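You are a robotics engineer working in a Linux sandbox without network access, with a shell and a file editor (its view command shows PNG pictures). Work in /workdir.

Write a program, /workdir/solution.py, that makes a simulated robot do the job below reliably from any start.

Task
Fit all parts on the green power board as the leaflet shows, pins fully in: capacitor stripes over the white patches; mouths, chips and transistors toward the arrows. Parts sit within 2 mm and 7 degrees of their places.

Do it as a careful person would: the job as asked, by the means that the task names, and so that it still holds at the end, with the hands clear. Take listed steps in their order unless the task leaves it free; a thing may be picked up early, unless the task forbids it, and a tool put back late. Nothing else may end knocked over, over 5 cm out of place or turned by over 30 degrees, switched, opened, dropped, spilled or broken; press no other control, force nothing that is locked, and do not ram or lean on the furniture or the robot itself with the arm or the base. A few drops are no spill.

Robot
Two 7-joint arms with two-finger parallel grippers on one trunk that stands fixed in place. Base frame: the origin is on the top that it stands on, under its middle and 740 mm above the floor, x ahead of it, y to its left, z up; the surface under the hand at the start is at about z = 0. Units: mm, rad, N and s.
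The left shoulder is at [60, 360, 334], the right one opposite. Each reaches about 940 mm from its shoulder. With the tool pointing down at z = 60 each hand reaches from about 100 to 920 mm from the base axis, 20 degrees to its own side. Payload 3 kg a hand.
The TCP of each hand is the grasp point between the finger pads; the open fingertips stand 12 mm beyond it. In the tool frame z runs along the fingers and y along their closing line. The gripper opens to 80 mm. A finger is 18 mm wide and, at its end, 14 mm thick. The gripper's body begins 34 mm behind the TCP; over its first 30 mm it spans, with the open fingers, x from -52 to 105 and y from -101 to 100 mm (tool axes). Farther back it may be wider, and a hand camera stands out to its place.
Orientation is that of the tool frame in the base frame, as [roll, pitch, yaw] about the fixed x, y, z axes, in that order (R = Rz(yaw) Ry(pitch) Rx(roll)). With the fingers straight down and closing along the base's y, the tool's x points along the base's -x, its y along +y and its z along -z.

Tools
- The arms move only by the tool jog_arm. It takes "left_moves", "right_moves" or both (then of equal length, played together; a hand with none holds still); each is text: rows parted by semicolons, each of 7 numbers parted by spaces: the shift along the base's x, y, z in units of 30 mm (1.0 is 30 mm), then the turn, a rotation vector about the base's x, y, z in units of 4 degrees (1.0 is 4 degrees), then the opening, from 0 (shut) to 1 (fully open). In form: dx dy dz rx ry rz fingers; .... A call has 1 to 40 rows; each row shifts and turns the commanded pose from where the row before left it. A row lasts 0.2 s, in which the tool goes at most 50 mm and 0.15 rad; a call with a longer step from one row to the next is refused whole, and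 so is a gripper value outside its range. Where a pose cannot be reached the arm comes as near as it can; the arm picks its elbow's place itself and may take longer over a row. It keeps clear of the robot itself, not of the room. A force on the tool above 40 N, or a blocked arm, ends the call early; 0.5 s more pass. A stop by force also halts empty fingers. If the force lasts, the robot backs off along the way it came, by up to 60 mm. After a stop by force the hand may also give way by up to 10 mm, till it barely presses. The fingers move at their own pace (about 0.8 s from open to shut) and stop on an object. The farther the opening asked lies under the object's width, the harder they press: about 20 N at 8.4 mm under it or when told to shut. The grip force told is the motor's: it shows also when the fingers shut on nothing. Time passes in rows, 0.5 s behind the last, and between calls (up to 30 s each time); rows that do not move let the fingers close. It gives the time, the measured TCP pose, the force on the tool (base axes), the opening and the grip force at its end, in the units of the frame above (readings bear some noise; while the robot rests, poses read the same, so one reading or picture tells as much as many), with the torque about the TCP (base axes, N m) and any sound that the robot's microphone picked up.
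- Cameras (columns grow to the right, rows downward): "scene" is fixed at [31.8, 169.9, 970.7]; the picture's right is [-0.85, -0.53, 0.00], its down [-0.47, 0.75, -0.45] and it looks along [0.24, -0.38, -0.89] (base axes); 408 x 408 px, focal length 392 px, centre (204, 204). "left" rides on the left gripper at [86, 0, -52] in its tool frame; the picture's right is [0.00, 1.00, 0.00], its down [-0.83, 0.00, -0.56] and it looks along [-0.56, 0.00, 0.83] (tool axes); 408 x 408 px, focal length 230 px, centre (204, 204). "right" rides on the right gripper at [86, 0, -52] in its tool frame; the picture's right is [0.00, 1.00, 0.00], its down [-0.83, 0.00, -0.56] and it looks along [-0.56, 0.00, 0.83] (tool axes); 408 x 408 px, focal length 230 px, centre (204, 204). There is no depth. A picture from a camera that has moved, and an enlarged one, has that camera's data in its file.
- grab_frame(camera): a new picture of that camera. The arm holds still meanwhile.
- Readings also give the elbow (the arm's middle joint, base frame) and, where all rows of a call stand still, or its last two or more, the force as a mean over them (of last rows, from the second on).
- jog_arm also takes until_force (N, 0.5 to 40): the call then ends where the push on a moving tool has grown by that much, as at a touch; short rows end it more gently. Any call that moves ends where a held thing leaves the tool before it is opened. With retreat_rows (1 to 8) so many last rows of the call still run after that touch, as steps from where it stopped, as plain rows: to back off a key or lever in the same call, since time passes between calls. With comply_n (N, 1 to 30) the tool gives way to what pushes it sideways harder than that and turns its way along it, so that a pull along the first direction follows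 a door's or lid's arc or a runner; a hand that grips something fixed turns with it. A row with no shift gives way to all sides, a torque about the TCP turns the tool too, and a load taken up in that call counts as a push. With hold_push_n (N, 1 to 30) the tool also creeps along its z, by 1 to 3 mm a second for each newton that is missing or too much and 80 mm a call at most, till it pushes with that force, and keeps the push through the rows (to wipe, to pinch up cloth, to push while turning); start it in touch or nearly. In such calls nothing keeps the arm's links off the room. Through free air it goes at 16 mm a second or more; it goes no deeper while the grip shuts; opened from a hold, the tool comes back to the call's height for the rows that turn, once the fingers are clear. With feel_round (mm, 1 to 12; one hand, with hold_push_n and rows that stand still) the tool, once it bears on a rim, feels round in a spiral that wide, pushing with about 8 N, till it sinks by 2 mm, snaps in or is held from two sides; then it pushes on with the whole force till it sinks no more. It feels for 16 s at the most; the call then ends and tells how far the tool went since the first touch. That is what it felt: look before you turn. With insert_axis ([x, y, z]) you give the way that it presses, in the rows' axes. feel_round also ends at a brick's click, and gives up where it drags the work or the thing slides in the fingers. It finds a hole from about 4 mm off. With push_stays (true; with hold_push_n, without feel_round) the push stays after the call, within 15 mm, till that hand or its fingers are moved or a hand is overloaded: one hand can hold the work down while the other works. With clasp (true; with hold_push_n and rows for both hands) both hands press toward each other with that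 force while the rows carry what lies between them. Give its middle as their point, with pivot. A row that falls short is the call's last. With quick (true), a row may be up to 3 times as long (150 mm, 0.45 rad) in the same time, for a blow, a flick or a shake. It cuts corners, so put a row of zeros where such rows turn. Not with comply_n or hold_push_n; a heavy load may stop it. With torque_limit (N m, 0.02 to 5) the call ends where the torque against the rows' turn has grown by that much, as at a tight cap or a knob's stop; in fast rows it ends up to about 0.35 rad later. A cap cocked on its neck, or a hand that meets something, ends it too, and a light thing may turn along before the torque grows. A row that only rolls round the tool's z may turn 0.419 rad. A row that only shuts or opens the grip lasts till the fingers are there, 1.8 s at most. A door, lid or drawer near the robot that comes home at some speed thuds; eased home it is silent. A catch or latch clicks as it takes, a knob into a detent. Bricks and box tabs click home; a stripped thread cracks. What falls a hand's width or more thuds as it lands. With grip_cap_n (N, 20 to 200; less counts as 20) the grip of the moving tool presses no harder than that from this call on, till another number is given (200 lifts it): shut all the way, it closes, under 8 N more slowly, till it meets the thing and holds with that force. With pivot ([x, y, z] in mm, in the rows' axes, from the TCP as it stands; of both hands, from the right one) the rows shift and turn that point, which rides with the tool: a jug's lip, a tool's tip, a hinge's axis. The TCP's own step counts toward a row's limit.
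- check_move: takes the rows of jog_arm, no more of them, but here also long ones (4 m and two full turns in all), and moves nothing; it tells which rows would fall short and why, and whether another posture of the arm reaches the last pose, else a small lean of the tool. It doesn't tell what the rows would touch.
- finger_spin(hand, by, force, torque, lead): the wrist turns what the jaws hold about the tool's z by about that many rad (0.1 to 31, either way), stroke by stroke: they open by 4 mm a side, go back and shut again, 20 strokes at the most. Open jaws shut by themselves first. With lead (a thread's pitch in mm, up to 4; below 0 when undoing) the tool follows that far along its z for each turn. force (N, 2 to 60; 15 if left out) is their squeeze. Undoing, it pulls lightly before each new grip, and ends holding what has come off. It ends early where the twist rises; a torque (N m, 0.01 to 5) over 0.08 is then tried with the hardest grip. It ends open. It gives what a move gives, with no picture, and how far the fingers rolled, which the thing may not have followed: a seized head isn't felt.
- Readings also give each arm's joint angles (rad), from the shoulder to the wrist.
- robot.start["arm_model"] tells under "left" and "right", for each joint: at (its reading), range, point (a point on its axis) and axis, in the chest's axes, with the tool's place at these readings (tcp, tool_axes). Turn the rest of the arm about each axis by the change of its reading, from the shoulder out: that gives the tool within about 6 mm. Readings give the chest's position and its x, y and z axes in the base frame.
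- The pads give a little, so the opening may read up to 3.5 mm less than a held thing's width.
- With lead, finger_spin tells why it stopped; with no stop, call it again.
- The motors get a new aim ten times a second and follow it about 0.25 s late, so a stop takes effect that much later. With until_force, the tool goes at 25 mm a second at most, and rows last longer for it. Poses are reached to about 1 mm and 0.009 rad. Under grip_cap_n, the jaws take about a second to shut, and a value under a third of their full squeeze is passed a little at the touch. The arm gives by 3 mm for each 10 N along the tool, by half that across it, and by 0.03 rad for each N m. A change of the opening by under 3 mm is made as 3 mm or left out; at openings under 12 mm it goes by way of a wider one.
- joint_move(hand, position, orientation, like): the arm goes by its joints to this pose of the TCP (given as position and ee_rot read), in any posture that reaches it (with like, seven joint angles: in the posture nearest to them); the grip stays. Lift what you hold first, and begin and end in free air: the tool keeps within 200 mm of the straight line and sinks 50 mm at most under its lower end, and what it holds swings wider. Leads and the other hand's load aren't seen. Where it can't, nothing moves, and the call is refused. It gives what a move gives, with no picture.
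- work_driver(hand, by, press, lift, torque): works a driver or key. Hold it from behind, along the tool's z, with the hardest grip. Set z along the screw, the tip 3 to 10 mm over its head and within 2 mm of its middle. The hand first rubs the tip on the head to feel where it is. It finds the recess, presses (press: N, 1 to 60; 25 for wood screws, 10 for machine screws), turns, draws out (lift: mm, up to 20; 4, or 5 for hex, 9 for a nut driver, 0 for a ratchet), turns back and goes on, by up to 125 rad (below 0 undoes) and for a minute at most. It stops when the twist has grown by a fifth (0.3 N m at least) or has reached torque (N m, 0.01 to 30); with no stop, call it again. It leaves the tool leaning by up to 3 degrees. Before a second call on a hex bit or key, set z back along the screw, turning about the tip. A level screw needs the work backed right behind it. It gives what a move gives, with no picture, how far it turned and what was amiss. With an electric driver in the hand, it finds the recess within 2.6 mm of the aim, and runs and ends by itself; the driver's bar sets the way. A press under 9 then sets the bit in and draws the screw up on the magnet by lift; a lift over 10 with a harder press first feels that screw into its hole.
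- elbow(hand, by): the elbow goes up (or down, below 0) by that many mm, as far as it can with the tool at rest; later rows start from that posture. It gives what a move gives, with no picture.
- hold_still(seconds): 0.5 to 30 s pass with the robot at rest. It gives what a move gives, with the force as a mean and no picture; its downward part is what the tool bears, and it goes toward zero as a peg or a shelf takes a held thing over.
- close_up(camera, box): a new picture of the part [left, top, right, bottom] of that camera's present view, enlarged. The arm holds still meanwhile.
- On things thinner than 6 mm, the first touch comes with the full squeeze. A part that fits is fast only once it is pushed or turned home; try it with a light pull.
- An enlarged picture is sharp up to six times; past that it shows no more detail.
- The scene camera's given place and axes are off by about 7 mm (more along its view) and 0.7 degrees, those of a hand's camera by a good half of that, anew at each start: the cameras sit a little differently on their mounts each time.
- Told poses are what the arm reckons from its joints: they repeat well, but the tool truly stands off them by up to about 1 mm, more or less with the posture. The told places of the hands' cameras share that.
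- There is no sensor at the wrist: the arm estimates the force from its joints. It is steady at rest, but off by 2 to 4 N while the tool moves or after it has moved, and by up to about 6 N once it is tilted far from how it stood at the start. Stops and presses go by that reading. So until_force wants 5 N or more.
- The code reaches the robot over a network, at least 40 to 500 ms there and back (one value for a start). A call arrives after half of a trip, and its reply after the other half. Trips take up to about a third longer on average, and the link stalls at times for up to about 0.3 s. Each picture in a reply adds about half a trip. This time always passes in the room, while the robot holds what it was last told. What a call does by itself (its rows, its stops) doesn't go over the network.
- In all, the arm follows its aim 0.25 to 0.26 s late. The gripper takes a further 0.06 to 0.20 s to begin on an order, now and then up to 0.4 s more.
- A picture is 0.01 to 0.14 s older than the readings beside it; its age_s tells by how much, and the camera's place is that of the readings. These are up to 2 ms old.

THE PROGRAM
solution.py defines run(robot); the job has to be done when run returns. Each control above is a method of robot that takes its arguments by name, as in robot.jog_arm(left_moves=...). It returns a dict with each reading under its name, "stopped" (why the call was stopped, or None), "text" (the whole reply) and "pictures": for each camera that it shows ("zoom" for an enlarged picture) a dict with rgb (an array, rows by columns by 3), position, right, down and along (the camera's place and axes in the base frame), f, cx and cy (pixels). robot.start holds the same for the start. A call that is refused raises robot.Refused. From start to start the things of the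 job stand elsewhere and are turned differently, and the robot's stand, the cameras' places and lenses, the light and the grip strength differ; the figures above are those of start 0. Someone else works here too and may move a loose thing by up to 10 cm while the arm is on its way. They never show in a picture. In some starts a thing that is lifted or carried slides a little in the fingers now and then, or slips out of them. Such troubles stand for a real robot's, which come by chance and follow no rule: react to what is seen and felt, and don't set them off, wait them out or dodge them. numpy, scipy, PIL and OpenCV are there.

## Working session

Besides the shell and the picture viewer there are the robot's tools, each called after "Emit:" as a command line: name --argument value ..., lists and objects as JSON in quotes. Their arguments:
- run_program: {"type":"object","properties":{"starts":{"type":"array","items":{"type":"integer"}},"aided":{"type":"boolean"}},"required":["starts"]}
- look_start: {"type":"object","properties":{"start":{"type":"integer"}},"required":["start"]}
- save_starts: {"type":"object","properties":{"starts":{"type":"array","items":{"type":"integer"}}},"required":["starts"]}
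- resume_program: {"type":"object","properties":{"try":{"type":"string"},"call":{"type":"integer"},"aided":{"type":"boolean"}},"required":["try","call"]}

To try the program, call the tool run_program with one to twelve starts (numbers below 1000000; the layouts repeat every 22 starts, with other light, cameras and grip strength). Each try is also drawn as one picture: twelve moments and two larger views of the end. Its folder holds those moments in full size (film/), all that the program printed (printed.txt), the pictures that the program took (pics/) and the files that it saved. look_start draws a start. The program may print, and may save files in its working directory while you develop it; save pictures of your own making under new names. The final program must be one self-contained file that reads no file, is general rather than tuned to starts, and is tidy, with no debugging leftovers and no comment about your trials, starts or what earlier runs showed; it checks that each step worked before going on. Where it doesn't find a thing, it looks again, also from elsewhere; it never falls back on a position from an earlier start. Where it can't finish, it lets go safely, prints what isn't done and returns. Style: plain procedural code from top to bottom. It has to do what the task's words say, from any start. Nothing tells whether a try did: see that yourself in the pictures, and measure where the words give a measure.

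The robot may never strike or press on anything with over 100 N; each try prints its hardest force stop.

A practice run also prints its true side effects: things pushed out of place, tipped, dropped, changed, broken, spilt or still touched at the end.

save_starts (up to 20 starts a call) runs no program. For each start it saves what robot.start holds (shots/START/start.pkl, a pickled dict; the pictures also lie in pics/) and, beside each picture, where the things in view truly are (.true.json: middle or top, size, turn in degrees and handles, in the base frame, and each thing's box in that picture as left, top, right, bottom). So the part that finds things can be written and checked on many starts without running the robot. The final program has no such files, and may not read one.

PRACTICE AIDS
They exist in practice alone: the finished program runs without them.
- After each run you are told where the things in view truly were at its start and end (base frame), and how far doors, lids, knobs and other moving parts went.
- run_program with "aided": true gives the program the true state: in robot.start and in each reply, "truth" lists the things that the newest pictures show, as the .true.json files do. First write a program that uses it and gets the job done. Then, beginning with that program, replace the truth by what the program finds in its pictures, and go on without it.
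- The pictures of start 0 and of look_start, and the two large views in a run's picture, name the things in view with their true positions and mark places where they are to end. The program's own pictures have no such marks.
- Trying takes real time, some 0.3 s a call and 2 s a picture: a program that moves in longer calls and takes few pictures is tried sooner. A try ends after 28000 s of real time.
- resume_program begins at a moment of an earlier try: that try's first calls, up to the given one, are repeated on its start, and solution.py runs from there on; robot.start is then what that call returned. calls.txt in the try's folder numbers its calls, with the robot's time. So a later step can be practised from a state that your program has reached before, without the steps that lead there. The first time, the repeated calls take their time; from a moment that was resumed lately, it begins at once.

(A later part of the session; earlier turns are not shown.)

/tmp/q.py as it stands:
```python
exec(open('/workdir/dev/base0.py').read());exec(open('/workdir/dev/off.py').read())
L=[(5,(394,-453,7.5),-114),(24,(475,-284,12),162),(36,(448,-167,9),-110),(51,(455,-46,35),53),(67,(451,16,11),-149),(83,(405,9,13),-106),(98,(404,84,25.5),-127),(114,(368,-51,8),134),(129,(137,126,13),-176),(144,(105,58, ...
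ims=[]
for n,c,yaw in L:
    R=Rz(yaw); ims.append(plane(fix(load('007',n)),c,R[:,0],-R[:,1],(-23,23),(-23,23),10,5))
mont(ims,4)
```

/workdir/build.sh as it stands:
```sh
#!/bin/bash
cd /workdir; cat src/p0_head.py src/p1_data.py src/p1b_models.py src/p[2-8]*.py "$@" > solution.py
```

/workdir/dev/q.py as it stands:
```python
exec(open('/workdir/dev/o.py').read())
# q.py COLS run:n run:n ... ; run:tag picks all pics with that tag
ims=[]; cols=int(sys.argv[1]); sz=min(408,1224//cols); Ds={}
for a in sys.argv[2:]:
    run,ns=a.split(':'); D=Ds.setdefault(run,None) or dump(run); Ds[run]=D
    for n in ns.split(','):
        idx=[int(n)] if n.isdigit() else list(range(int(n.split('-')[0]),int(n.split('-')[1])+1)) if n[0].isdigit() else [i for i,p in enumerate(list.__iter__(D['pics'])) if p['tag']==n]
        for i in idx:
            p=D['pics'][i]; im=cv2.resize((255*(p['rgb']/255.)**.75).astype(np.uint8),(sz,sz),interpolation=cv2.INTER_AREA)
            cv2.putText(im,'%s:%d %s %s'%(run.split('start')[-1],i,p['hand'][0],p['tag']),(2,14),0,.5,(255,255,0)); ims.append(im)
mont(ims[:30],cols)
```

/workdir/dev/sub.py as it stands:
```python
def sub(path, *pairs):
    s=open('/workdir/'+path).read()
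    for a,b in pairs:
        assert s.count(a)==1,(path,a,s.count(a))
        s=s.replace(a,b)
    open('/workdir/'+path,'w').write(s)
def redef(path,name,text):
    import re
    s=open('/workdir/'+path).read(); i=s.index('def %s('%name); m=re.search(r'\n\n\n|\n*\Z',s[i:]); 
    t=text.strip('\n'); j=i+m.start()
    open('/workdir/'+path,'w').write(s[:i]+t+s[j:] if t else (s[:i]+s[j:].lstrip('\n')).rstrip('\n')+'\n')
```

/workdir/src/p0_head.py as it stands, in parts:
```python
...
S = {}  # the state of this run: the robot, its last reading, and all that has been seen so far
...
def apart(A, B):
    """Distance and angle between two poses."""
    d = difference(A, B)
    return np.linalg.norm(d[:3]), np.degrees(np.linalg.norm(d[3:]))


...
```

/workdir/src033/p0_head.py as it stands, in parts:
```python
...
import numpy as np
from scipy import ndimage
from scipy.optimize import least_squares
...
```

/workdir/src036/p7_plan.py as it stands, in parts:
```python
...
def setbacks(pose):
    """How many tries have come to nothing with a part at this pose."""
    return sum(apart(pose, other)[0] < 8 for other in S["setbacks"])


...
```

Emit:
run_program --starts '[110,111,114,118,119,121,122,127,128,129]' --aided false

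```text
start 110: the program ran to its end; ended at 2354 s after 1292 calls; force stops 0; side effects: none; picture: runs/036_start110/film.png
truly, at the start (base frame, mm): fuse holder middle [494.0, -488.0, 6.0], turned 4.0 degrees; yellow film capacitor middle [496.0, -360.0, 6.0], turned 97.0 degrees; yellow film capacitor middle [88.0, -196.0, 6.0], turned 30.0 degrees; blue relay middle [503.0, 39.0, 7.0], turned -52.0 degrees; green terminal middle [164.0, 80.0, 7.0], turned 70.0 degrees; orange terminal middle [222.0, -332.0, 7.0], turned 40.0 degrees; drum inductor middle [540.0, -577.0, 9.0], turned 44.0 degrees; small capacitor middle [214.0, -791.0, 8.0], turned -111.0 degrees; small capacitor middle [183.0, -217.0, 8.0], turned 68.0 degrees; small capacitor middle [417.0, -277.0, 8.0], turned -106.0 degrees; small capacitor middle [414.0, 62.0, 8.0], turned -179.0 degrees; large transformer middle [189.0, -752.0, 18.0], turned -99.0 degrees; large capacitor middle [520.0, -97.0, 12.0], turned 110.0 degrees; large capacitor middle [188.0, -670.0, 13.0], turned 22.0 degrees; heat sink middle [464.0, -213.0, 7.0], turned 134.0 degrees; heat sink middle [179.0, -346.0, 7.0], turned -9.0 degrees
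truly, at the end (base frame, mm): fuse holder middle [370.0, -278.0, 28.0], turned -90.0 degrees; yellow film capacitor middle [370.0, -326.0, 30.0], turned 90.0 degrees; yellow film capacitor middle [370.0, -428.0, 30.0], turned 90.0 degrees; blue relay middle [320.0, -240.0, 30.0], turned -89.0 degrees; green terminal middle [366.0, -230.0, 30.0], turned -180.0 degrees; orange terminal middle [272.0, -452.0, 30.0], turned 0.0 degrees; drum inductor middle [272.0, -386.0, 31.0], turned 93.0 degrees; drum inductor middle [273.0, -418.0, 31.0], turned -88.0 degrees; small capacitor middle [272.0, -332.0, 32.0], turned -91.0 degrees; small capacitor middle [273.0, -307.0, 32.0], turned -90.0 degrees; small capacitor middle [272.0, -282.0, 32.0], turned -90.0 degrees; small capacitor middle [272.0, -357.0, 32.0], turned -90.0 degrees; ring choke middle [370.0, -377.0, 34.0], turned -90.0 degrees; large transformer middle [321.0, -402.0, 35.0], turned -90.0 degrees; red control card middle [272.0, -240.0, 36.0], turned -90.0 degrees; large capacitor middle [320.0, -322.0, 38.0], turned -90.0 degrees
missing [] cpu 443

start 111: the program ran to its end; ended at 2139 s after 1181 calls; force stops 0; side effects: none; picture: runs/036_start111/film.png
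truly, at the start (base frame, mm): small capacitor middle [532.0, -347.0, 8.0], turned 125.0 degrees; small capacitor middle [561.0, 256.0, 8.0], turned 87.0 degrees; small capacitor middle [492.0, 80.0, 8.0], turned 5.0 degrees; small capacitor middle [640.0, 230.0, 8.0], turned 134.0 degrees; ring choke middle [546.0, 203.0, 17.0], turned 143.0 degrees; large transformer middle [268.0, -442.0, 19.0], turned -134.0 degrees; red control card middle [474.0, -5.0, 4.0], turned 137.0 degrees; large capacitor middle [187.0, 154.0, 12.0], turned 88.0 degrees; large capacitor middle [512.0, -142.0, 13.0], turned -31.0 degrees; heat sink middle [341.0, 370.0, 7.0], turned 163.0 degrees; heat sink middle [186.0, -267.0, 7.0], turned -42.0 degrees; leaflet middle [666.0, -47.0, 133.0], turned -89.0 degrees; parts bin middle [650.0, -460.0, 63.0], turned -92.0 degrees; parts bin middle [650.0, 370.0, 63.0], turned -88.0 degrees; pink parts carrier middle [355.0, -323.0, 4.0], turned -90.0 degrees; pink parts carrier middle [345.0, 238.0, 4.0], turned -92.0 degrees
truly, at the end (base frame, mm): fuse holder middle [370.0, 22.0, 28.0], turned -90.0 degrees; yellow film capacitor middle [370.0, -128.0, 30.0], turned 90.0 degrees; yellow film capacitor middle [370.0, -26.0, 30.0], turned -90.0 degrees; blue relay middle [320.0, 61.0, 30.0], turned -89.0 degrees; green terminal middle [366.0, 70.0, 30.0], turned 180.0 degrees; orange terminal middle [272.0, -152.0, 30.0], turned 0.0 degrees; drum inductor middle [272.0, -86.0, 31.0], turned 91.0 degrees; drum inductor middle [272.0, -118.0, 31.0], turned -87.0 degrees; small capacitor middle [272.0, -7.0, 32.0], turned -89.0 degrees; small capacitor middle [272.0, -56.0, 32.0], turned -89.0 degrees; small capacitor middle [272.0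, 19.0, 32.0], turned -91.0 degrees; small capacitor middle [272.0, -32.0, 32.0], turned -90.0 degrees; ring choke middle [370.0, -76.0, 34.0], turned -90.0 degrees; large transformer middle [320.0, -102.0, 35.0], turned -90.0 degrees; red control card middle [272.0, 61.0, 36.0], turned -91.0 degrees; large capacitor middle [320.0, -22.0, 38.0], turned -90.0 degrees
missing [] cpu 419

start 114: the program ran to its end; ended at 3199 s after 1541 calls; force stops 0; side effects: none; picture: runs/036_start114/film.png
truly, at the start (base frame, mm): fuse holder middle [265.0, -494.0, 15.0], turned 112.0 degrees; yellow film capacitor middle [168.0, -129.0, 6.0], turned -38.0 degrees; yellow film capacitor middle [496.0, 246.0, 6.0], turned 34.0 degrees; blue relay middle [446.0, 174.0, 17.0], turned -113.0 degrees; green terminal middle [330.0, 271.0, 7.0], turned -14.0 degrees; orange terminal middle [312.0, -306.0, 7.0], turned 179.0 degrees; drum inductor middle [445.0, -184.0, 9.0], turned -166.0 degrees; drum inductor middle [605.0, -396.0, 9.0], turned -1.0 degrees; small capacitor middle [480.0, -559.0, 8.0], turned 14.0 degrees; small capacitor middle [136.0, 227.0, 8.0], turned -82.0 degrees; small capacitor middle [145.0, 82.0, 8.0], turned 7.0 degrees; ring choke middle [139.0, 149.0, 17.0], turned 88.0 degrees; large transformer middle [489.0, -283.0, 18.0], turned 152.0 degrees; red control card middle [320.0, -531.0, 10.0], turned -76.0 degrees; large capacitor middle [267.0, 11.0, 20.0], turned 73.0 degrees; large capacitor middle [503.0, -220.0, 13.0], turned -77.0 degrees
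truly, at the end (base frame, mm): fuse holder middle [370.0, -78.0, 28.0], turned -90.0 degrees; yellow film capacitor middle [371.0, -228.0, 30.0], turned -90.0 degrees; yellow film capacitor middle [370.0, -125.0, 30.0], turned 90.0 degrees; blue relay middle [320.0, -40.0, 30.0], turned -90.0 degrees; green terminal middle [366.0, -30.0, 30.0], turned -180.0 degrees; orange terminal middle [273.0, -252.0, 30.0], turned 0.0 degrees; drum inductor middle [272.0, -218.0, 31.0], turned 88.0 degrees; drum inductor middle [272.0, -186.0, 31.0], turned -92.0 degrees; small capacitor middle [273.0, -131.0, 32.0], turned -91.0 degrees; small capacitor middle [272.0, -82.0, 32.0], turned -89.0 degrees; small capacitor middle [272.0, -157.0, 32.0], turned -88.0 degrees; small capacitor middle [273.0, -107.0, 32.0], turned -90.0 degrees; ring choke middle [370.0, -177.0, 34.0], turned -90.0 degrees; large transformer middle [320.0, -202.0, 35.0], turned -90.0 degrees; red control card middle [272.0, -40.0, 36.0], turned -90.0 degrees; large capacitor middle [320.0, -122.0, 38.0], turned -90.0 degrees
missing [] cpu 684

start 118: the program ran to its end; ended at 4645 s after 1732 calls; force stops 2, the hardest at 40 N; side effects: none; picture: runs/036_start118/film.png
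truly, at the start (base frame, mm): fuse holder middle [442.0, -253.0, 6.0], turned 52.0 degrees; yellow film capacitor middle [210.0, -116.0, 6.0], turned -7.0 degrees; yellow film capacitor middle [447.0, -155.0, 6.0], turned 168.0 degrees; orange terminal middle [170.0, -265.0, 7.0], turned -74.0 degrees; drum inductor middle [592.0, -514.0, 9.0], turned -76.0 degrees; drum inductor middle [490.0, -229.0, 9.0], turned -133.0 degrees; small capacitor middle [486.0, -310.0, 8.0], turned -107.0 degrees; small capacitor middle [502.0, 91.0, 8.0], turned 170.0 degrees; small capacitor middle [570.0, 16.0, 8.0], turned -148.0 degrees; ring choke middle [160.0, 19.0, 17.0], turned 121.0 degrees; large transformer middle [519.0, -372.0, 18.0], turned 75.0 degrees; large capacitor middle [226.0, -278.0, 20.0], turned -10.0 degrees; large capacitor middle [447.0, -522.0, 24.0], turned 72.0 degrees; heat sink middle [116.0, -154.0, 7.0], turned -34.0 degrees; heat sink middle [340.0, -405.0, 7.0], turned -90.0 degrees; leaflet middle [669.0, -240.0, 133.0], turned -90.0 degrees
truly, at the end (base frame, mm): fuse holder middle [370.0, -178.0, 28.0], turned 90.0 degrees; yellow film capacitor middle [371.0, -328.0, 30.0], turned -90.0 degrees; yellow film capacitor middle [370.0, -226.0, 30.0], turned -91.0 degrees; blue relay middle [320.0, -140.0, 30.0], turned -89.0 degrees; green terminal middle [366.0, -130.0, 30.0], turned -180.0 degrees; orange terminal middle [272.0, -352.0, 30.0], turned 0.0 degrees; drum inductor middle [272.0, -286.0, 31.0], turned 93.0 degrees; drum inductor middle [272.0, -318.0, 31.0], turned 93.0 degrees; small capacitor middle [272.0, -182.0, 32.0], turned -90.0 degrees; small capacitor middle [272.0, -207.0, 32.0], turned -90.0 degrees; small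 capacitor middle [272.0, -232.0, 32.0], turned -91.0 degrees; small capacitor middle [272.0, -257.0, 32.0], turned -90.0 degrees; ring choke middle [370.0, -277.0, 34.0], turned -90.0 degrees; large transformer middle [320.0, -302.0, 35.0], turned -90.0 degrees; red control card middle [272.0, -140.0, 36.0], turned -90.0 degrees; large capacitor middle [226.0, -278.0, 20.0], turned -10.0 degrees
Not fitted: part 17 of the leaflet, a large capacitor.
Not fitted: part 18 of the leaflet, a heat sink.
Not fitted: part 19 of the leaflet, a heat sink.
missing [16, 17, 18] cpu 1909

start 119: the program ran to its end; ended at 3982 s after 1806 calls; force stops 0; side effects: none; picture: runs/036_start119/film.png
truly, at the start (base frame, mm): fuse holder middle [314.0, -105.0, 6.0], turned -134.0 degrees; yellow film capacitor middle [440.0, 198.0, 6.0], turned 143.0 degrees; yellow film capacitor middle [506.0, 125.0, 6.0], turned 118.0 degrees; blue relay middle [142.0, 462.0, 13.0], turned -61.0 degrees; green terminal middle [124.0, 230.0, 7.0], turned -148.0 degrees; orange terminal middle [621.0, -174.0, 7.0], turned -115.0 degrees; drum inductor middle [462.0, -16.0, 9.0], turned -43.0 degrees; drum inductor middle [483.0, 154.0, 9.0], turned -92.0 degrees; small capacitor middle [339.0, -390.0, 8.0], turned 14.0 degrees; small capacitor middle [187.0, 219.0, 8.0], turned -81.0 degrees; small capacitor middle [210.0, 338.0, 8.0], turned -89.0 degrees; ring choke middle [450.0, 84.0, 17.0], turned 5.0 degrees; large transformer middle [101.0, -77.0, 18.0], turned -120.0 degrees; red control card middle [549.0, -216.0, 4.0], turned -78.0 degrees; large capacitor middle [549.0, 321.0, 13.0], turned 125.0 degrees; large capacitor middle [535.0, 23.0, 13.0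], turned -60.0 degrees
truly, at the end (base frame, mm): fuse holder middle [370.0, 123.0, 28.0], turned -91.0 degrees; yellow film capacitor middle [370.0, -28.0, 30.0], turned 90.0 degrees; yellow film capacitor middle [370.0, 74.0, 30.0], turned -90.0 degrees; blue relay middle [320.0, 160.0, 30.0], turned -90.0 degrees; green terminal middle [366.0, 170.0, 30.0], turned -180.0 degrees; orange terminal middle [272.0, -52.0, 30.0], turned -1.0 degrees; drum inductor middle [272.0, 15.0, 31.0], turned -89.0 degrees; drum inductor middle [272.0, -18.0, 31.0], turned 92.0 degrees; small capacitor middle [272.0, 119.0, 32.0], turned -89.0 degrees; small capacitor middle [272.0, 44.0, 32.0], turned -90.0 degrees; small capacitor middle [272.0, 93.0, 32.0], turned -92.0 degrees; small capacitor middle [272.0, 68.0, 32.0], turned -91.0 degrees; ring choke middle [370.0, 23.0, 34.0], turned -90.0 degrees; large transformer middle [320.0, -2.0, 35.0], turned -90.0 degrees; red control card middle [272.0, 160.0, 36.0], turned -90.0 degrees; large capacitor middle [320.0, 117.0, 38.0], turned -90.0 degrees
missing [] cpu 749

start 121: the program ran to its end; ended at 2214 s after 1279 calls; force stops 1, the hardest at 40 N; side effects: none; picture: runs/036_start121/film.png
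truly, at the start (base frame, mm): fuse holder middle [513.0, -512.0, 6.0], turned 73.0 degrees; yellow film capacitor middle [165.0, 134.0, 6.0], turned -86.0 degrees; yellow film capacitor middle [147.0, -250.0, 6.0], turned -40.0 degrees; blue relay middle [499.0, -124.0, 13.0], turned -145.0 degrees; green terminal middle [93.0, 108.0, 7.0], turned 54.0 degrees; orange terminal middle [196.0, -351.0, 7.0], turned -100.0 degrees; drum inductor middle [223.0, -374.0, 9.0], turned 50.0 degrees; drum inductor middle [445.0, -373.0, 9.0], turned 110.0 degrees; small capacitor middle [422.0, -643.0, 8.0], turned 0.0 degrees; small capacitor middle [464.0, -181.0, 8.0], turned 114.0 degrees; small capacitor middle [413.0, -115.0, 8.0], turned -122.0 degrees; small capacitor middle [199.0, -112.0, 8.0], turned 66.0 degrees; ring choke middle [176.0, -182.0, 17.0], turned -43.0 degrees; red control card middle [582.0, -463.0, 4.0], turned 94.0 degrees; large capacitor middle [137.0, -127.0, 13.0], turned 175.0 degrees; large capacitor middle [474.0, -382.0, 13.0], turned 166.0 degrees
truly, at the end (base frame, mm): fuse holder middle [370.0, -178.0, 28.0], turned 90.0 degrees; yellow film capacitor middle [370.0, -327.0, 30.0], turned -90.0 degrees; yellow film capacitor middle [370.0, -226.0, 30.0], turned -89.0 degrees; blue relay middle [320.0, -140.0, 30.0], turned -90.0 degrees; green terminal middle [366.0, -130.0, 30.0], turned 180.0 degrees; orange terminal middle [273.0, -352.0, 30.0], turned 0.0 degrees; drum inductor middle [272.0, -318.0, 31.0], turned -93.0 degrees; drum inductor middle [272.0, -286.0, 31.0], turned -88.0 degrees; small capacitor middle [272.0, -257.0, 32.0], turned -89.0 degrees; small capacitor middle [272.0, -207.0, 32.0], turned -90.0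 degrees; small capacitor middle [272.0, -182.0, 32.0], turned -89.0 degrees; small capacitor middle [273.0, -232.0, 32.0], turned -90.0 degrees; ring choke middle [370.0, -276.0, 34.0], turned 89.0 degrees; large transformer middle [320.0, -302.0, 35.0], turned -90.0 degrees; red control card middle [272.0, -140.0, 36.0], turned -89.0 degrees; large capacitor middle [320.0, -222.0, 38.0], turned -90.0 degrees
missing [] cpu 438

start 122: the program ran to its end; ended at 4549 s after 2163 calls; force stops 0; side effects: none; picture: runs/036_start122/film.png
truly, at the start (base frame, mm): fuse holder middle [399.0, -208.0, 6.0], turned -172.0 degrees; yellow film capacitor middle [398.0, 128.0, 6.0], turned 3.0 degrees; yellow film capacitor middle [450.0, 17.0, 6.0], turned 100.0 degrees; blue relay middle [189.0, 125.0, 13.0], turned 30.0 degrees; green terminal middle [203.0, 265.0, 7.0], turned -149.0 degrees; orange terminal middle [223.0, -87.0, 7.0], turned -114.0 degrees; drum inductor middle [513.0, -292.0, 9.0], turned -164.0 degrees; drum inductor middle [79.0, -232.0, 9.0], turned 53.0 degrees; small capacitor middle [457.0, -131.0, 8.0], turned -14.0 degrees; small capacitor middle [314.0, 122.0, 8.0], turned -177.0 degrees; small capacitor middle [498.0, 332.0, 8.0], turned -154.0 degrees; small capacitor middle [426.0, 91.0, 8.0], turned 27.0 degrees; ring choke middle [504.0, 52.0, 17.0], turned 34.0 degrees; large transformer middle [187.0, -205.0, 18.0], turned -96.0 degrees; red control card middle [215.0, 31.0, 4.0], turned -157.0 degrees; large capacitor middle [570.0, 262.0, 13.0], turned 55.0 degrees
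truly, at the end (base frame, mm): fuse holder middle [370.0, 22.0, 28.0], turned 90.0 degrees; yellow film capacitor middle [370.0, -26.0, 30.0], turned 90.0 degrees; yellow film capacitor middle [370.0, -128.0, 30.0], turned 90.0 degrees; blue relay middle [320.0, 60.0, 30.0], turned -90.0 degrees; green terminal middle [366.0, 70.0, 30.0], turned -180.0 degrees; orange terminal middle [272.0, -152.0, 30.0], turned 0.0 degrees; drum inductor middle [272.0, -118.0, 31.0], turned -91.0 degrees; drum inductor middle [116.0, -273.0, 9.0], turned 4.0 degrees; small capacitor middle [272.0, 18.0, 32.0], turned -87.0 degrees; small capacitor middle [272.0, -57.0, 32.0], turned -90.0 degrees; small capacitor middle [272.0, -32.0, 32.0], turned -89.0 degrees; small capacitor middle [272.0, -7.0, 32.0], turned -89.0 degrees; ring choke middle [370.0, -77.0, 34.0], turned -90.0 degrees; large transformer middle [320.0, -103.0, 35.0], turned -90.0 degrees; red control card middle [272.0, 60.0, 36.0], turned -91.0 degrees; large capacitor middle [320.0, -22.0, 38.0], turned -90.0 degrees
A step broke off: TypeError("can't multiply sequence by non-int of type 'numpy.bool'")
A step broke off: TypeError("can't multiply sequence by non-int of type 'numpy.bool'")
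Not fitted: part 8 of the leaflet, a drum inductor.
Not fitted: part 19 of the leaflet, a heat sink.
missing [7, 18] cpu 1335

start 127: the program ran to its end; ended at 2713 s after 1569 calls; force stops 0; side effects: none; picture: runs/036_start127/film.png
truly, at the start (base frame, mm): fuse holder middle [456.0, -86.0, 6.0], turned 6.0 degrees; yellow film capacitor middle [469.0, 199.0, 6.0], turned 117.0 degrees; yellow film capacitor middle [556.0, 344.0, 6.0], turned 57.0 degrees; blue relay middle [611.0, 325.0, 13.0], turned 79.0 degrees; green terminal middle [466.0, 127.0, 7.0], turned 71.0 degrees; orange terminal middle [505.0, -12.0, 7.0], turned -129.0 degrees; drum inductor middle [444.0, 13.0, 9.0], turned -140.0 degrees; small capacitor middle [194.0, -47.0, 8.0], turned 74.0 degrees; small capacitor middle [529.0, 212.0, 8.0], turned -158.0 degrees; small capacitor middle [468.0, -58.0, 8.0], turned -29.0 degrees; small capacitor middle [262.0, 207.0, 15.0], turned -59.0 degrees; ring choke middle [122.0, 219.0, 17.0], turned 148.0 degrees; large transformer middle [106.0, -48.0, 18.0], turned -127.0 degrees; red control card middle [554.0, -189.0, 4.0], turned -77.0 degrees; large capacitor middle [376.0, 217.0, 13.0], turned 75.0 degrees; large capacitor middle [501.0, -80.0, 13.0], turned 115.0 degrees
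truly, at the end (base frame, mm): fuse holder middle [370.0, 122.0, 28.0], turned -90.0 degrees; yellow film capacitor middle [370.0, 74.0, 30.0], turned 89.0 degrees; yellow film capacitor middle [370.0, -28.0, 30.0], turned -90.0 degrees; blue relay middle [320.0, 160.0, 30.0], turned -90.0 degrees; green terminal middle [366.0, 170.0, 30.0], turned -180.0 degrees; orange terminal middle [272.0, -52.0, 30.0], turned 0.0 degrees; drum inductor middle [272.0, -18.0, 31.0], turned 90.0 degrees; drum inductor middle [272.0, 14.0, 31.0], turned -87.0 degrees; small capacitor middle [272.0, 118.0, 32.0], turned -90.0 degrees; small capacitor middle [272.0, 68.0, 32.0], turned -89.0 degrees; small capacitor middle [272.0, 93.0, 32.0], turned -87.0 degrees; small capacitor middle [272.0, 43.0, 32.0], turned -88.0 degrees; ring choke middle [370.0, 23.0, 34.0], turned -90.0 degrees; large transformer middle [320.0, -2.0, 35.0], turned -90.0 degrees; red control card middle [272.0, 160.0, 36.0], turned -88.0 degrees; large capacitor middle [320.0, 78.0, 38.0], turned -90.0 degrees
missing [] cpu 521

start 128: the program ran to its end; ended at 2605 s after 1380 calls; force stops 0; side effects: none; picture: runs/036_start128/film.png
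truly, at the start (base frame, mm): fuse holder middle [104.0, -248.0, 6.0], turned 150.0 degrees; yellow film capacitor middle [575.0, 251.0, 6.0], turned 119.0 degrees; yellow film capacitor middle [485.0, 149.0, 6.0], turned 38.0 degrees; blue relay middle [431.0, 23.0, 13.0], turned -162.0 degrees; green terminal middle [493.0, 39.0, 7.0], turned -110.0 degrees; orange terminal middle [280.0, -206.0, 7.0], turned -9.0 degrees; drum inductor middle [514.0, -258.0, 9.0], turned 63.0 degrees; drum inductor middle [219.0, -469.0, 9.0], turned 107.0 degrees; small capacitor middle [487.0, -172.0, 8.0], turned 124.0 degrees; small capacitor middle [485.0, 116.0, 8.0], turned 147.0 degrees; small capacitor middle [197.0, 42.0, 8.0], turned -96.0 degrees; small capacitor middle [503.0, 190.0, 8.0], turned -161.0 degrees; ring choke middle [225.0, 144.0, 20.0], turned 29.0 degrees; large transformer middle [446.0, -159.0, 18.0], turned -79.0 degrees; red control card middle [238.0, -196.0, 20.0], turned 68.0 degrees; large capacitor middle [360.0, 125.0, 12.0], turned -179.0 degrees
truly, at the end (base frame, mm): fuse holder middle [370.0, 22.0, 28.0], turned -90.0 degrees; yellow film capacitor middle [370.0, -128.0, 30.0], turned -90.0 degrees; yellow film capacitor middle [370.0, -26.0, 30.0], turned 90.0 degrees; blue relay middle [320.0, 60.0, 30.0], turned -90.0 degrees; green terminal middle [366.0, 71.0, 30.0], turned 180.0 degrees; orange terminal middle [273.0, -152.0, 30.0], turned 0.0 degrees; drum inductor middle [272.0, -86.0, 31.0], turned -91.0 degrees; drum inductor middle [272.0, -118.0, 31.0], turned -91.0 degrees; small capacitor middle [272.0, 19.0, 32.0], turned -90.0 degrees; small capacitor middle [272.0, -57.0, 32.0], turned -90.0 degrees; small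 capacitor middle [272.0, -7.0, 32.0], turned -90.0 degrees; small capacitor middle [272.0, -32.0, 32.0], turned -89.0 degrees; ring choke middle [370.0, -77.0, 34.0], turned 90.0 degrees; large transformer middle [320.0, -102.0, 35.0], turned -90.0 degrees; red control card middle [272.0, 60.0, 36.0], turned -89.0 degrees; large capacitor middle [320.0, 16.0, 38.0], turned -90.0 degrees
missing [] cpu 481

start 129: the program ran to its end; ended at 3355 s after 1913 calls; force stops 0; side effects: none; picture: runs/036_start129/film.png
truly, at the start (base frame, mm): fuse holder middle [482.0, -225.0, 6.0], turned 26.0 degrees; yellow film capacitor middle [381.0, -51.0, 6.0], turned 111.0 degrees; yellow film capacitor middle [460.0, -159.0, 6.0], turned -108.0 degrees; blue relay middle [549.0, 0.0, 13.0], turned 106.0 degrees; green terminal middle [77.0, 171.0, 7.0], turned 67.0 degrees; drum inductor middle [466.0, -251.0, 9.0], turned 11.0 degrees; small capacitor middle [480.0, -334.0, 8.0], turned 27.0 degrees; small capacitor middle [381.0, -216.0, 8.0], turned -82.0 degrees; small capacitor middle [487.0, 13.0, 8.0], turned -59.0 degrees; small capacitor middle [231.0, 232.0, 8.0], turned 132.0 degrees; ring choke middle [117.0, -107.0, 17.0], turned -172.0 degrees; large transformer middle [41.0, -194.0, 18.0], turned 129.0 degrees; red control card middle [140.0, -216.0, 4.0], turned 19.0 degrees; large capacitor middle [162.0, -69.0, 13.0], turned 53.0 degrees; large capacitor middle [396.0, -598.0, 13.0], turned 126.0 degrees; heat sink middle [110.0, 86.0, 7.0], turned 123.0 degrees
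truly, at the end (base frame, mm): fuse holder middle [320.0, -128.0, 28.0], turned 90.0 degrees; yellow film capacitor middle [320.0, -176.0, 30.0], turned 90.0 degrees; yellow film capacitor middle [321.0, -278.0, 30.0], turned -90.0 degrees; blue relay middle [270.0, -90.0, 30.0], turned -90.0 degrees; green terminal middle [316.0, -80.0, 30.0], turned 180.0 degrees; orange terminal middle [222.0, -302.0, 30.0], turned 0.0 degrees; drum inductor middle [223.0, -268.0, 31.0], turned 90.0 degrees; drum inductor middle [222.0, -236.0, 31.0], turned -90.0 degrees; small capacitor middle [223.0, -157.0, 32.0], turned -89.0 degrees; small capacitor middle [222.0, -131.0, 32.0], turned -89.0 degrees; small capacitor middle [222.0, -207.0, 32.0], turned -90.0 degrees; small capacitor middle [222.0, -182.0, 32.0], turned -92.0 degrees; ring choke middle [320.0, -227.0, 34.0], turned -90.0 degrees; large transformer middle [270.0, -252.0, 35.0], turned -90.0 degrees; red control card middle [222.0, -89.0, 36.0], turned -90.0 degrees; large capacitor middle [270.0, -134.0, 38.0], turned -89.0 degrees
missing [] cpu 637
```

```bash
cd /workdir; ./build.sh; for d in runs/036_start*; do echo $d $(stat -c %y $d/log.txt | cut -c12-19) $(tail -1 $d/log.txt | cut -c1-12) LOST$(grep -c " LOST " $d/log.txt) SOUND$(grep -c " SOUND " $d/log.txt); done; grep -A14 EXC runs/036_start122/log.txt | head -40 | cut -c1-200; grep -h RESULT runs/036_start118/log.txt runs/036_start122/log.txt | cut -c1-150 | awk '$5=="False" || $6+0>200'
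```

```text
runs/036_start110 06:26:17 1289 2354 E LOST0 SOUND0
runs/036_start111 06:24:04 1180 2139 E LOST0 SOUND0
runs/036_start114 06:47:01 1539 3199 E LOST3 SOUND1
runs/036_start118 07:22:22 1729 4645 E LOST0 SOUND0
runs/036_start119 06:56:14 1806 3982 E LOST9 SOUND5
runs/036_start121 06:26:22 1278 2214 E LOST0 SOUND0
runs/036_start122 07:16:56 2163 4549 E LOST6 SOUND4
runs/036_start127 06:34:18 1567 2713 E LOST0 SOUND0
runs/036_start128 06:31:46 1377 2605 E LOST0 SOUND0
runs/036_start129 06:49:06 1905 3355 E LOST5 SOUND3
 982 2198  EXC Traceback (most recent call last):
  File "solution.py", line 2536, in g
    try: return step(*a)
                ~~~~^^^^
  File "solution.py", line 2527, in fit_part
    t=S['reading']['t']; c=_CNT.copy(); log('=====',n,PLACES[n][0]); r=_fit_part(n); d=_CNT-c
                                                                       ~~~~~~~~~^^^
  File "solution.py", line 2347, in fit_part
    grip = fetch(*found, seating, failed)
  File "solution.py", line 2010, in fetch
    grip, pose = close_in(fits, view, seating, failed)
                 ~~~~~~~~^^^^^^^^^^^^^^^^^^^^^^^^^^^^^
  File "solution.py", line 1878, in close_in
    grip = choose_grip(kind, pose, seating, failed, ready)
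  File "solution.py", line 2484, in g
--
1985 4167  EXC Traceback (most recent call last):
  File "solution.py", line 2536, in g
    try: return step(*a)
                ~~~~^^^^
  File "solution.py", line 2527, in fit_part
    t=S['reading']['t']; c=_CNT.copy(); log('=====',n,PLACES[n][0]); r=_fit_part(n); d=_CNT-c
                                                                       ~~~~~~~~~^^^
  File "solution.py", line 2347, in fit_part
    grip = fetch(*found, seating, failed)
  File "solution.py", line 2010, in fetch
    grip, pose = close_in(fits, view, seating, failed)
                 ~~~~~~~~^^^^^^^^^^^^^^^^^^^^^^^^^^^^^
  File "solution.py", line 1878, in close_in
    grip = choose_grip(kind, pose, seating, failed, ready)
  File "solution.py", line 2484, in g
--
2163 4549  END [7, 18] {'calibrate': 2, 'clear_narrows': 1, 'seating_grips': 21, 'examine': 108, 'choose_grip': 176, 'look_again': 102, 'take_hold': 75, 'measure_held': 39, 'own_fit': 54, 'inspect': 2
1065 2129  RESULT 15 True 283s examine4 pry1 put_down2 inspect2 STOP2
1703 4591  RESULT 16 False 2463s examine157 make_room1 survey11
1703 4591  RESULT 17 False 0s 
1703 4591  RESULT 18 False 0s 
 533 1104  RESULT 3 True 658s examine12 shove6 put_down1 inspect3 LOST3 STOP3 travel2
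 842 1665  RESULT 6 True 366s examine6 put_down3 inspect2 LOST1 STOP1 travel1
1555 3252  RESULT 16 True 209s examine8 shift_bin1 put_down1
1670 3454  RESULT 17 True 202s examine4 put_down1 inspect2 LOST1 STOP1
1969 4144  RESULT 18 False 690s examine26 make_room1 survey1
2140 4505  RESULT 18 False 329s examine13 survey1
```

```bash
cd /workdir; grep -A30 EXC runs/036_start122/log.txt | sed -n 15,24p | cut -c1-220; ls -l --time-style=full-iso runs/036_start122/cp*.pkl | awk '{print $7,$9}' | sed 's/\.[0-9]* runs.*cp/ /' | sort | awk 'NR%8==1'; stat -c %y dev/tidy036.py; echo; awk '$1>=1065' runs/036_start118/log.txt | cut -c1-190 | head -50
```

```text
  File "solution.py", line 2484, in g
    try: r=f(*a,**k)
           ~^^^^^^^^
  File "solution.py", line 1653, in choose_grip
    return min(options, key=lambda grip: grip["cost"]) if options else choose_shove(kind, pose, failed)
                                                                       ~~~~~~~~~~~~^^^^^^^^^^^^^^^^^^^^
  File "solution.py", line 1741, in choose_shove
    for find_starts in [starts_behind] + [starts_on_top] * (stuck or not bin_in_the_way(pose[:3, 3])):
                                         ~~~~~~~~~~~~~~~~^~~~~~~~~~~~~~~~~~~~~~~~~~~~~~~~~~~~~~~~~~~~
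TypeError: can't multiply sequence by non-int of type 'numpy.bool'
05:37:21 43.pkl
05:47:49 300.pkl
05:58:49 460.pkl
06:08:40 736.pkl
06:20:18 908.pkl
06:29:50 1031.pkl
06:40:10 1342.pkl
06:51:28 1574.pkl
07:00:08 1785.pkl
07:09:30 1982.pkl
07:14:12 2103.pkl
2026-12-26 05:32:28.693793561 +0000

1065 2129  sits 15 pic230 -> True   
1065 2129  CONFIRM 15 True truth None ?
1065 2129  RESULT 15 True 283s examine4 pry1 put_down2 inspect2 STOP2
1065 2129  ===== 16 large capacitor
1065 2129  seating_grips 16 -> [896 {l seat w25 c0.1 0.0 -0.0 25.0 sl0 cl30}]   
1065 2129  --- locate large capacitor
1070 2146  examine <large c 0 -484 12 t92 s81 c0.67 e0.22 p0.00> -> None  p231-231 cpu11
1073 2166  examine <large c 66 -288 12 t90 s24 c0.85 e0.05 p0.00> -> None  p232-232 cpu12
1076 2186  scan (0 -484 12) -> None  p233-233 
1080 2195   scan (160 153 0) -> None  p234-234 
1082 2200   scan (470 153 0) -> None  p235-235 
1084 2205   scan (470 -107 0) -> None  p236-236 
1086 2208   scan (160 -107 0) -> None  p237-237 
1088 2213   scan (160 -367 0) -> None  p238-238 
1090 2216   scan (470 -367 0) -> None  p239-239 
1092 2220   scan (470 -627 0) -> None  p240-240 
1094 2223   scan (160 -627 0) -> None  p241-241 
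1094 2223  survey -> None  p234-241 cpu8
1096 2227  examine <large c 226 -276 12 t85 s203 c0.75 e0.34 p0.00> -> None  p242-242 
1098 2238  examine <large c 58 -454 34 t90 s11 c0.62 e0.36 p0.00> -> None  p243-243 
1101 2250  examine <large c 300 208 13 t91 s113 c0.42 e0.24 p0.00> -> None  p244-244 
1103 2256  examine <large c 440 205 12 t91 s111 c0.42 e0.20 p0.33> -> None  p245-245 
1106 2267  examine <large c 583 -28 34 t88 s109 c0.64 e0.08 p0.00> -> None  p246-246 cpu10
1108 2280  examine <large c 391 292 23 t2 s107 c0.61 e0.09 p0.00> -> None  p247-247 cpu10
1110 2291  examine <large c 274 212 13 t90 s88 c0.36 e0.18 p0.02> -> None  p248-248 
1112 2300  examine <large c 253 211 12 t93 s81 c0.35 e0.18 p0.00> -> None  p249-249 cpu9
1114 2311  examine <large c 419 204 13 t88 s87 c0.35 e0.18 p0.00> -> None  p250-250 cpu9
1116 2322  examine <large c 456 298 12 t90 s103 c0.53 e0.07 p0.00> -> None  p251-251 cpu9
1118 2336  examine <large c -0 -38 18 t180 s22 c0.37 e0.05 p0.00> -> None  p252-252 
1120 2346  examine <large c 404 213 13 t90 s34 c0.20 e0.12 p0.02> -> None  p253-253 cpu9
1122 2358  examine <large c 7 35 12 t89 s41 c0.30 e0.04 p0.00> -> None  p254-254 cpu10
1124 2372  examine <large c 66 -275 34 t90 s29 c0.85 e0.06 p0.00> -> None  p255-255 cpu10
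1126 2384  examine <large c 331 -400 23 t2 s91 c0.51 e0.10 p0.00> -> None  p256-256 
1128 2392  examine <large c 114 -155 23 t1 s45 c0.42 e0.05 p0.00> -> None  p257-257 
1130 2401  examine <large c 344 -407 23 t2 s52 c0.38 e0.07 p0.00> -> None  p258-258 
1132 2409  examine <large c 36 20 12 t89 s26 c0.22 e0.05 p0.01> -> None  p259-259 cpu11
1134 2421  examine <large c 25 -41 23 t1 s11 c0.19 e0.04 p0.00> -> None  p260-260 cpu11
1136 2435  scan_board -> None  p261-261 cpu11
1138 2448  examine <large c 275 -373 34 t90 s21 c0.79 e0.27 p0.00> -> None  p262-262 cpu11
1140 2461  examine <large c 304 -372 34 t90 s41 c0.45 e0.33 p0.00> -> None  p263-263 cpu10
1143 2476   scan (160 383 0) -> None  p264-264 
1145 2481   scan (470 383 0) -> None  p265-265 
1147 2487   scan (620 43 0) -> None  p266-266 
1149 2490   scan (320 -237 0) -> None  p267-267 
1153 2500   scan (620 -517 0) -> None  p268-268 
1155 2505   scan (320 -737 0) -> None  p269-269 
1158 2510   scan (-10 -517 0) -> None  p270-270 
1161 2518   scan (20 -237 0) -> None  p271-271 
1164 2524   scan (-10 43 0) -> None  p272-272 
1164 2524  survey -> None  p264-272 cpu10
```

```bash
cd /workdir; awk '$1+0>=1670 && $1+0<1975' runs/036_start122/log.txt | cut -c1-185 | head -70; echo; awk '$1+0>=842 && $1+0<=982' runs/036_start122/log.txt | cut -c1-185 | grep -v "^  \|follow" | tail -22
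```

```text
1670 3454  sits 17 pic348 -> True   
1670 3454  CONFIRM 17 True truth None ?
1670 3454  RESULT 17 True 202s examine4 put_down1 inspect2 LOST1 STOP1
1670 3454  ===== 18 heat sink
1670 3454  seating_grips 18 -> [131 {l seat w34 c0.1 -0.0 -0.0 22.5 sl0 cl90}]   
1670 3454  --- locate heat sink
1673 3459  examine <heat si 322 482 17 t86 s40 c0.97 e0.31 p0.00> -> None  p349-349 cpu9
1678 3478  examine <heat si 301 -170 39 t91 s108 c0.85 e0.36 p0.00> -> [[4 <heat si 302 -170 42 t108 s288 c0.98 e0.59 p0.38>] pic350]  p350-351 
1678 3478  choose_grip -> {r hand over w13+10 c1.2 4.2 -0.0 13.8 sl135 cl180}   
1684 3490  look_again -> <heat si 300 -170 39 t89 s201 c0.62 e0.36 p0.02>  p352-352 
1684 3490  choose_grip -> {l hand over w13+10 c3.7 5.9 0.0 17.0 sl100 cl180}   
1691 3505  look_again -> <heat si 299 -170 39 t91 s369 c0.85 e0.52 p0.01>  p353-353 
1691 3505  choose_grip -> {l hand over w13+10 c2.8 5.9 0.0 17.0 sl100 cl180}   
1696 3514  take_hold -> False g23.1/23.5 N0  
1696 3514  --- locate heat sink
1701 3524  examine <heat si 299 -170 39 t91 s500 c1.00 e1.00 p0.00> -> [[4 <heat si 287 -170 55 t110 s391 c0.82 e0.46 p0.15>] pic354]  p354-355 
1701 3524  choose_grip -> {l hand over w13+10 c2.4 -5.2 0.0 -3.0 sl120 cl-0}   
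1703 3527  look_again -> <heat si 296 -171 28 t80 s396 c0.93 e0.54 p0.21>  p356-356 
1703 3527  choose_grip -> {r hand over w13+10 c2.7 -15.0 0.0 -0.0 sl90 cl-0}   
1709 3539  look_again -> <heat si 295 -172 26 t96 s281 c0.82 e0.37 p0.01>  p357-357 
1709 3539  choose_grip -> {r hand over w13+10 c4.2 -14.2 0.0 15.5 sl100 cl-0}   
1713 3547  look_again -> <heat si 295 -170 23 t79 s284 c0.99 e0.41 p0.27>  p358-358 
1713 3547  choose_grip -> {l moveR w13+10 c5.0 14.8 -0.1 20.9 sl79 cl178}   
1723 3567  take_hold -> False g23.1/23.5 N0  
1723 3567  --- locate heat sink
1728 3577  examine <heat si 295 -170 23 t79 s500 c1.00 e1.00 p0.00> -> [[4 <heat si 298 -170 39 t90 s167 c0.99 e0.48 p0.58>] pic359]  p359-360 
1728 3577  choose_grip -> {r hand over w13+10 c1.3 5.2 -0.0 15.0 sl120 cl180}   
1734 3590  look_again -> None  p361-361 
1734 3590  --- locate heat sink
1738 3600  examine <heat si 309 552 17 t88 s88 c0.99 e0.28 p0.00> -> None  p362-362 cpu8
1743 3619  examine <heat si 298 -170 39 t90 s500 c1.00 e1.00 p0.00> -> [[4 <heat si 298 -170 69 t75 s335 c0.67 e0.47 p0.06>] pic363]  p363-364 
1743 3619  choose_grip -> {l hand over w13+10 c3.5 5.9 0.0 17.0 sl100 cl180}   
1746 3624  look_again -> <heat si 295 -170 42 t67 s366 c0.82 e0.49 p0.09>  p365-365 
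1746 3624  choose_grip -> {l move w13+10 c4.8 4.2 -0.0 22.2 sl45 cl180}   
1749 3629  look_again -> <heat si 297 -170 31 t112 s342 c0.96 e0.42 p0.28>  p366-366 
1749 3629  choose_grip -> {r hand over w13+10 c2.3 -7.7 0.0 10.3 sl135 cl-0}   
1756 3642  look_again -> <heat si 296 -169 31 t113 s243 c0.91 e0.32 p0.33>  p367-367 
1756 3642  choose_grip -> {r hand over w13+10 c1.3 -7.8 0.0 10.2 sl135 cl-0}   
1761 3650  take_hold -> False g23.1/23.1 N0  
1761 3650  --- locate heat sink
1766 3660  examine <heat si 296 -169 31 t113 s500 c1.00 e1.00 p0.00> -> [[4 <heat si 299 -170 39 t90 s168 c1.00 e0.58 p0.27>] pic368]  p368-369 
1766 3660  choose_grip -> {l hand over w13+10 c2.0 5.2 -0.0 15.0 sl120 cl180}   
1770 3670  look_again -> None  p370-370 
1772 3673   scan (299 -170 39) -> None  p371-371 
1772 3673  make_room (299 -170 39) -> False  p371-371 
1772 3673  --- locate heat sink
1776 3680  examine <heat si 299 -170 39 t90 s500 c1.00 e1.00 p0.00> -> [[4 <heat si 296 -171 42 t71 s274 c0.98 e0.56 p0.26>] pic372]  p372-373 
1776 3680  choose_grip -> {l move w13+10 c4.1 -4.2 0.0 22.2 sl45 cl-0}   
1780 3688  look_again -> <heat si 287 -169 29 t88 s386 c1.00 e0.61 p0.10>  p374-374 
1780 3688  choose_grip -> {l move w13+10 c4.2 11.0 -0.0 31.0 sl75 cl180}   
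1785 3698  take_hold -> False g23.1/23.1 N0  
1785 3698  --- locate heat sink
1787 3699  examine <heat si 287 -169 29 t88 s500 c1.00 e1.00 p0.00> -> None  p375-375 
1789 3709  examine <heat si 27 34 17 t88 s116 c0.73 e0.13 p0.00> -> None  p376-376 cpu9
1791 3720  examine <heat si 561 53 22 t3 s-10 c0.56 e0.16 p0.00> -> None  p377-377 cpu9
1793 3732  examine <heat si 10 -40 17 t179 s5 c0.62 e0.11 p0.00> -> None  p378-378 
1795 3741  scan (287 -169 29) -> None  p379-379 
1797 3744   scan (160 353 0) -> None  p380-380 
1799 3747   scan (470 353 0) -> None  p381-381 
1801 3752   scan (470 93 0) -> None  p382-382 
1803 3755   scan (160 93 0) -> None  p383-383 
1805 3758   scan (160 -167 0) -> None  p384-384 
1807 3761   scan (470 -167 0) -> None  p385-385 
1811 3769   scan (470 -427 0) -> None  p386-386 
1813 3771   scan (160 -427 0) -> None  p387-387 
1813 3771  survey -> None  p380-387 
1817 3778  examine <heat si 323 481 17 t86 s43 c0.98 e0.33 p0.00> -> None  p388-388 cpu9
1819 3788  examine <heat si 576 168 6 t90 s19 c0.98 e0.27 p0.01> -> None  p389-389 cpu8
1821 3801  examine <heat si 23 37 17 t89 s100 c0.73 e0.12 p0.00> -> None  p390-390 cpu10
1823 3812  examine <heat si 8 -43 23 t0 s-14 c0.65 e0.08 p0.00> -> None  p391-391 

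 943 2045  --- locate drum inductor
 948 2055  examine <drum in 115 -271 9 t90 s500 c1.00 e1.00 p0.00> -> [[4 <drum in 116 -270 9 t90 s147 c0.78 e0.62 p0.92>] pic190]  p190-190 
 948 2055  choose_grip -> {r shove w0+80 c22.5 -16.2 -33.2 63.4 sl68 cl120}   cpu13
 953 2081  look_again -> <drum in 115 -271 8 t90 s312 c0.83 e0.60 p0.94>  p191-191 
 953 2081  choose_grip -> {r shove w0+80 c22.5 -31.9 -18.8 62.6 sl68 cl87}   cpu13
 956 2099  shove (116 -282 9) -> (116 -282 9)   
 956 2099  --- locate drum inductor
 961 2109  examine <drum in 115 -271 8 t90 s500 c1.00 e1.00 p0.00> -> [[4 <drum in 116 -269 9 t90 s145 c0.79 e0.60 p0.90>] pic192]  p192-192 
 961 2109  choose_grip -> {l shove w0+80 c22.1 21.1 30.1 63.6 sl68 cl-69}   cpu12
 965 2128  look_again -> <drum in 116 -270 8 t90 s307 c0.82 e0.60 p0.94>  p193-193 
 965 2128  choose_grip -> {l shove w0+80 c22.2 -32.5 -18.8 62.9 sl68 cl87}   cpu12
 968 2146  shove (117 -281 9) -> (117 -281 9)   
 968 2146  --- locate drum inductor
 970 2147  examine <drum in 116 -270 8 t90 s500 c1.00 e1.00 p0.00> -> [[4 <drum in 116 -269 9 t90 s134 c0.75 e0.53 p0.88>] pic194]  p194-194 
 970 2147  choose_grip -> {r shove w0+80 c22.7 57.4 -13.5 5.5 sl37 cl96}   cpu13
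 975 2172  look_again -> <drum in 115 -271 8 t90 s285 c0.80 e0.52 p0.94>  p195-195 
 975 2172  choose_grip -> None   cpu12
 977 2187   scan (115 -271 8) -> None  p196-196 
 977 2187  make_room (115 -271 8) -> False  p196-196 
 977 2187  --- locate drum inductor
 982 2198  examine <drum in 115 -271 8 t90 s500 c1.00 e1.00 p0.00> -> [[4 <drum in 116 -270 9 t90 s143 c0.77 e0.61 p0.88>] pic197]  p197-197 
 982 2198  EXC Traceback (most recent call last):
```

```bash
cd /workdir; export OMP_NUM_THREADS=1; python3 - <<'E'
exec(open('dev/sub.py').read())
sub('src/p7_plan.py',('''    return sum(apart(pose, other)[0] < 8 for other in S["setbacks"])''','''    return len([other for other in S["setbacks"] if apart(pose, other)[0] < 8])'''))
E
sed -i 's/^from scipy import ndimage//' dev/o.py; python3 dev/q.py 4 036_start118:242,036_start122:350,036_start122:351,036_start122:353,036_start122:356,036_start122:360,036_start122:191,036_start122:197 2>&1 | tail -3; grep -n "large c 22[0-9] -2[78]" runs/036_start118/log.txt | cut -c1-150 | head; grep -n "\] \* \|\] \*(" src/*.py | cut -c1-170
```

```text
    run,ns=a.split(':'); D=Ds.setdefault(run,None) or dump(run); Ds[run]=D
    ^^^^^^
ValueError: too many values to unpack (expected 2)
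462: 971 1858  examine <large c 227 -275 12 t85 s214 c0.77 e0.37 p0.00> -> None  p212-212 
521:1096 2227  examine <large c 226 -276 12 t85 s203 c0.75 e0.34 p0.00> -> None  p242-242 
571:1203 2634  examine <large c 227 -276 12 t89 s205 c0.73 e0.35 p0.00> -> None  p288-288 
625:1319 3075  examine <large c 227 -282 13 t90 s135 c0.57 e0.11 p0.00> -> None  p338-338 
648:1362 3219  examine <large c 227 -286 12 t93 s170 c0.77 e0.16 p0.00> -> None  p358-358 
779:1635 4326  examine <large c 227 -284 12 t95 s150 c0.60 e0.17 p0.00> -> None  p475-475 
src/p0_head.py:40:    return twist(np.eye(3)["xyz".index(axis)] * np.radians(degrees))
src/p1b_models.py:32:    return np.c_[np.cos(turns), np.sin(turns)] * radius + middle
src/p2_arm.py:22:    for i, step in enumerate(Rotation.from_rotvec(m["axis"] * (q - m["at"])[:, None]).as_matrix()):
src/p2_arm.py:53:        step = back @ error + (np.eye(7) - back @ J)[:, 2] * -q[2] * min(0.5, 5 * np.abs(error).max())
src/p2_arm.py:96:        rows += [row(d / n, S["opening"][hand])] * n
src/p3_world.py:24:    return np.vstack([one, one[:, [0, 1, 3, 2, 4, 5]] * [1, 1, -1, -1, 1, 1]])
src/p3_world.py:112:    balls = middles[..., None, :] - [S["arms"][hand]["point"][0] * [1, 1, 0] for hand in HANDS]
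src/p3_world.py:140:    if headroom((middles[8:17, None] + ARM_RADII[8:17, None, None] * BALL).reshape(-1, 3), 6) < 5:
src/p3_world.py:187:    return [placed(twist(d[3:] * k) @ A, A[:3, 3] + d[:3] * k) for k in np.arange(1, n + 1) / n]
src/p3_world.py:205:        via[1:6] += (TUCKED - via)[1:6] * chance.random() * min(0.15 + attempt / 20, 1)
src/p4_cam.py:21:    return view["centre"] + view["f"] * p[..., :2] / np.maximum(p[..., 2:], 1)
src/p4_cam.py:35:    half = np.clip(lens["f"] * radius / depth, lens["size"] / 12, lens["size"] / 2)
src/p4_cam.py:39:    rgb = np.clip(picture["rgb"] * S["balance"][hand], 0, 255).astype(np.float32)
src/p4_cam.py:47:    return packed([block("black", b[0:2], b[2:4], b[4:6])[1] for b in finger_boxes(opening, opening) + [-0.6, 0.6] * 3])
src/p4_cam.py:193:        errors = [x[2:3], x[4:7] * 0.02, x[7:10] * 0.15, x[10:] * 0.6]
src/p5_fit.py:66:    lines = points[:, None] + steps[:, None] * across[:, None]
src/p5_fit.py:74:    evidence = evidence[:, 1:-1] * (at >= before) * (at > after)
src/p5_fit.py:85:    one, two = (edges[:, 6:9] * toward).sum(1), (edges[:, 9:12] * toward).sum(1)
src/p5_fit.py:86:    sharp = (edges[:, 6:9] * edges[:, 9:12]).sum(1) < 0.75
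src/p5_fit.py:88:    edges = edges[useful & (np.abs((edges[:, 3:6] * toward).sum(1)) < 0.9)]
src/p5_fit.py:155:        mirrored = (2 * facing[:, None] * skin[:, 3:6] - toward) @ pose[:3, :3].T @ view.get("up", (0, 0, 1))
src/p5_fit.py:162:            colours.append(np.c_[gains, (skin[:, 6] * facing)[seen]])
src/p5_fit.py:165:            found.append(m[:, 7] * np.exp(-0.5 * (m[:, 6] / 0.35) ** 2))
src/p5_fit.py:234:    return fit["score"] * (1 if rests(fit) else 0.85)
src/p6_survey.py:12:    return np.stack(np.meshgrid(*[np.arange(len(view["rgb"]))] * 2), -1)
src/p7_plan.py:133:    side = unit((fulcrum - T[:3, 3]) @ T[:3, 1] * T[:3, 1])
src/p7_plan.py:167:            points = np.vstack([finger_skin(still["width"])] + [PALM_SKIN] * palms)
src/p7_plan.py:168:            boxes = np.vstack([finger_boxes(moving["width"], moving["width"] + SPARE)] + [PALM] * palms) - [0, 0, 0, 0, 40, 0]
src/p7_plan.py:250:            tip = carry(T, np.resize(skin[skin[:, 1] * finger <= 0], skin.shape))
src/p7_plan.py:313:    for find_starts in [starts_behind] + [starts_on_top] * (stuck or not bin_in_the_way(pose[:3, 3])):
src/p8_act.py:73:            failed += [(hand, pose @ grip["pose"])] * bool(setbacks(pose))
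src/p8_act.py:160:    wall, way = S["board"] @ bin_pose(index), S["board"][:3, 0] * side * (goal - S["bins aside"][index])
src/p8_act.py:280:                slack=T[:3, :3] * (camera != holder), up=T[:3, 2])
src/p8_act.py:342:    for V in [min(poses, key=lambda V: apart(V, near)[1])] * int(np.linalg.norm(near[:3, 3]) < 200) + poses[6::12] + poses[::12]:
src/p8_act.py:507:    S["lost at"] = [place[:3, 3]] * 2
```

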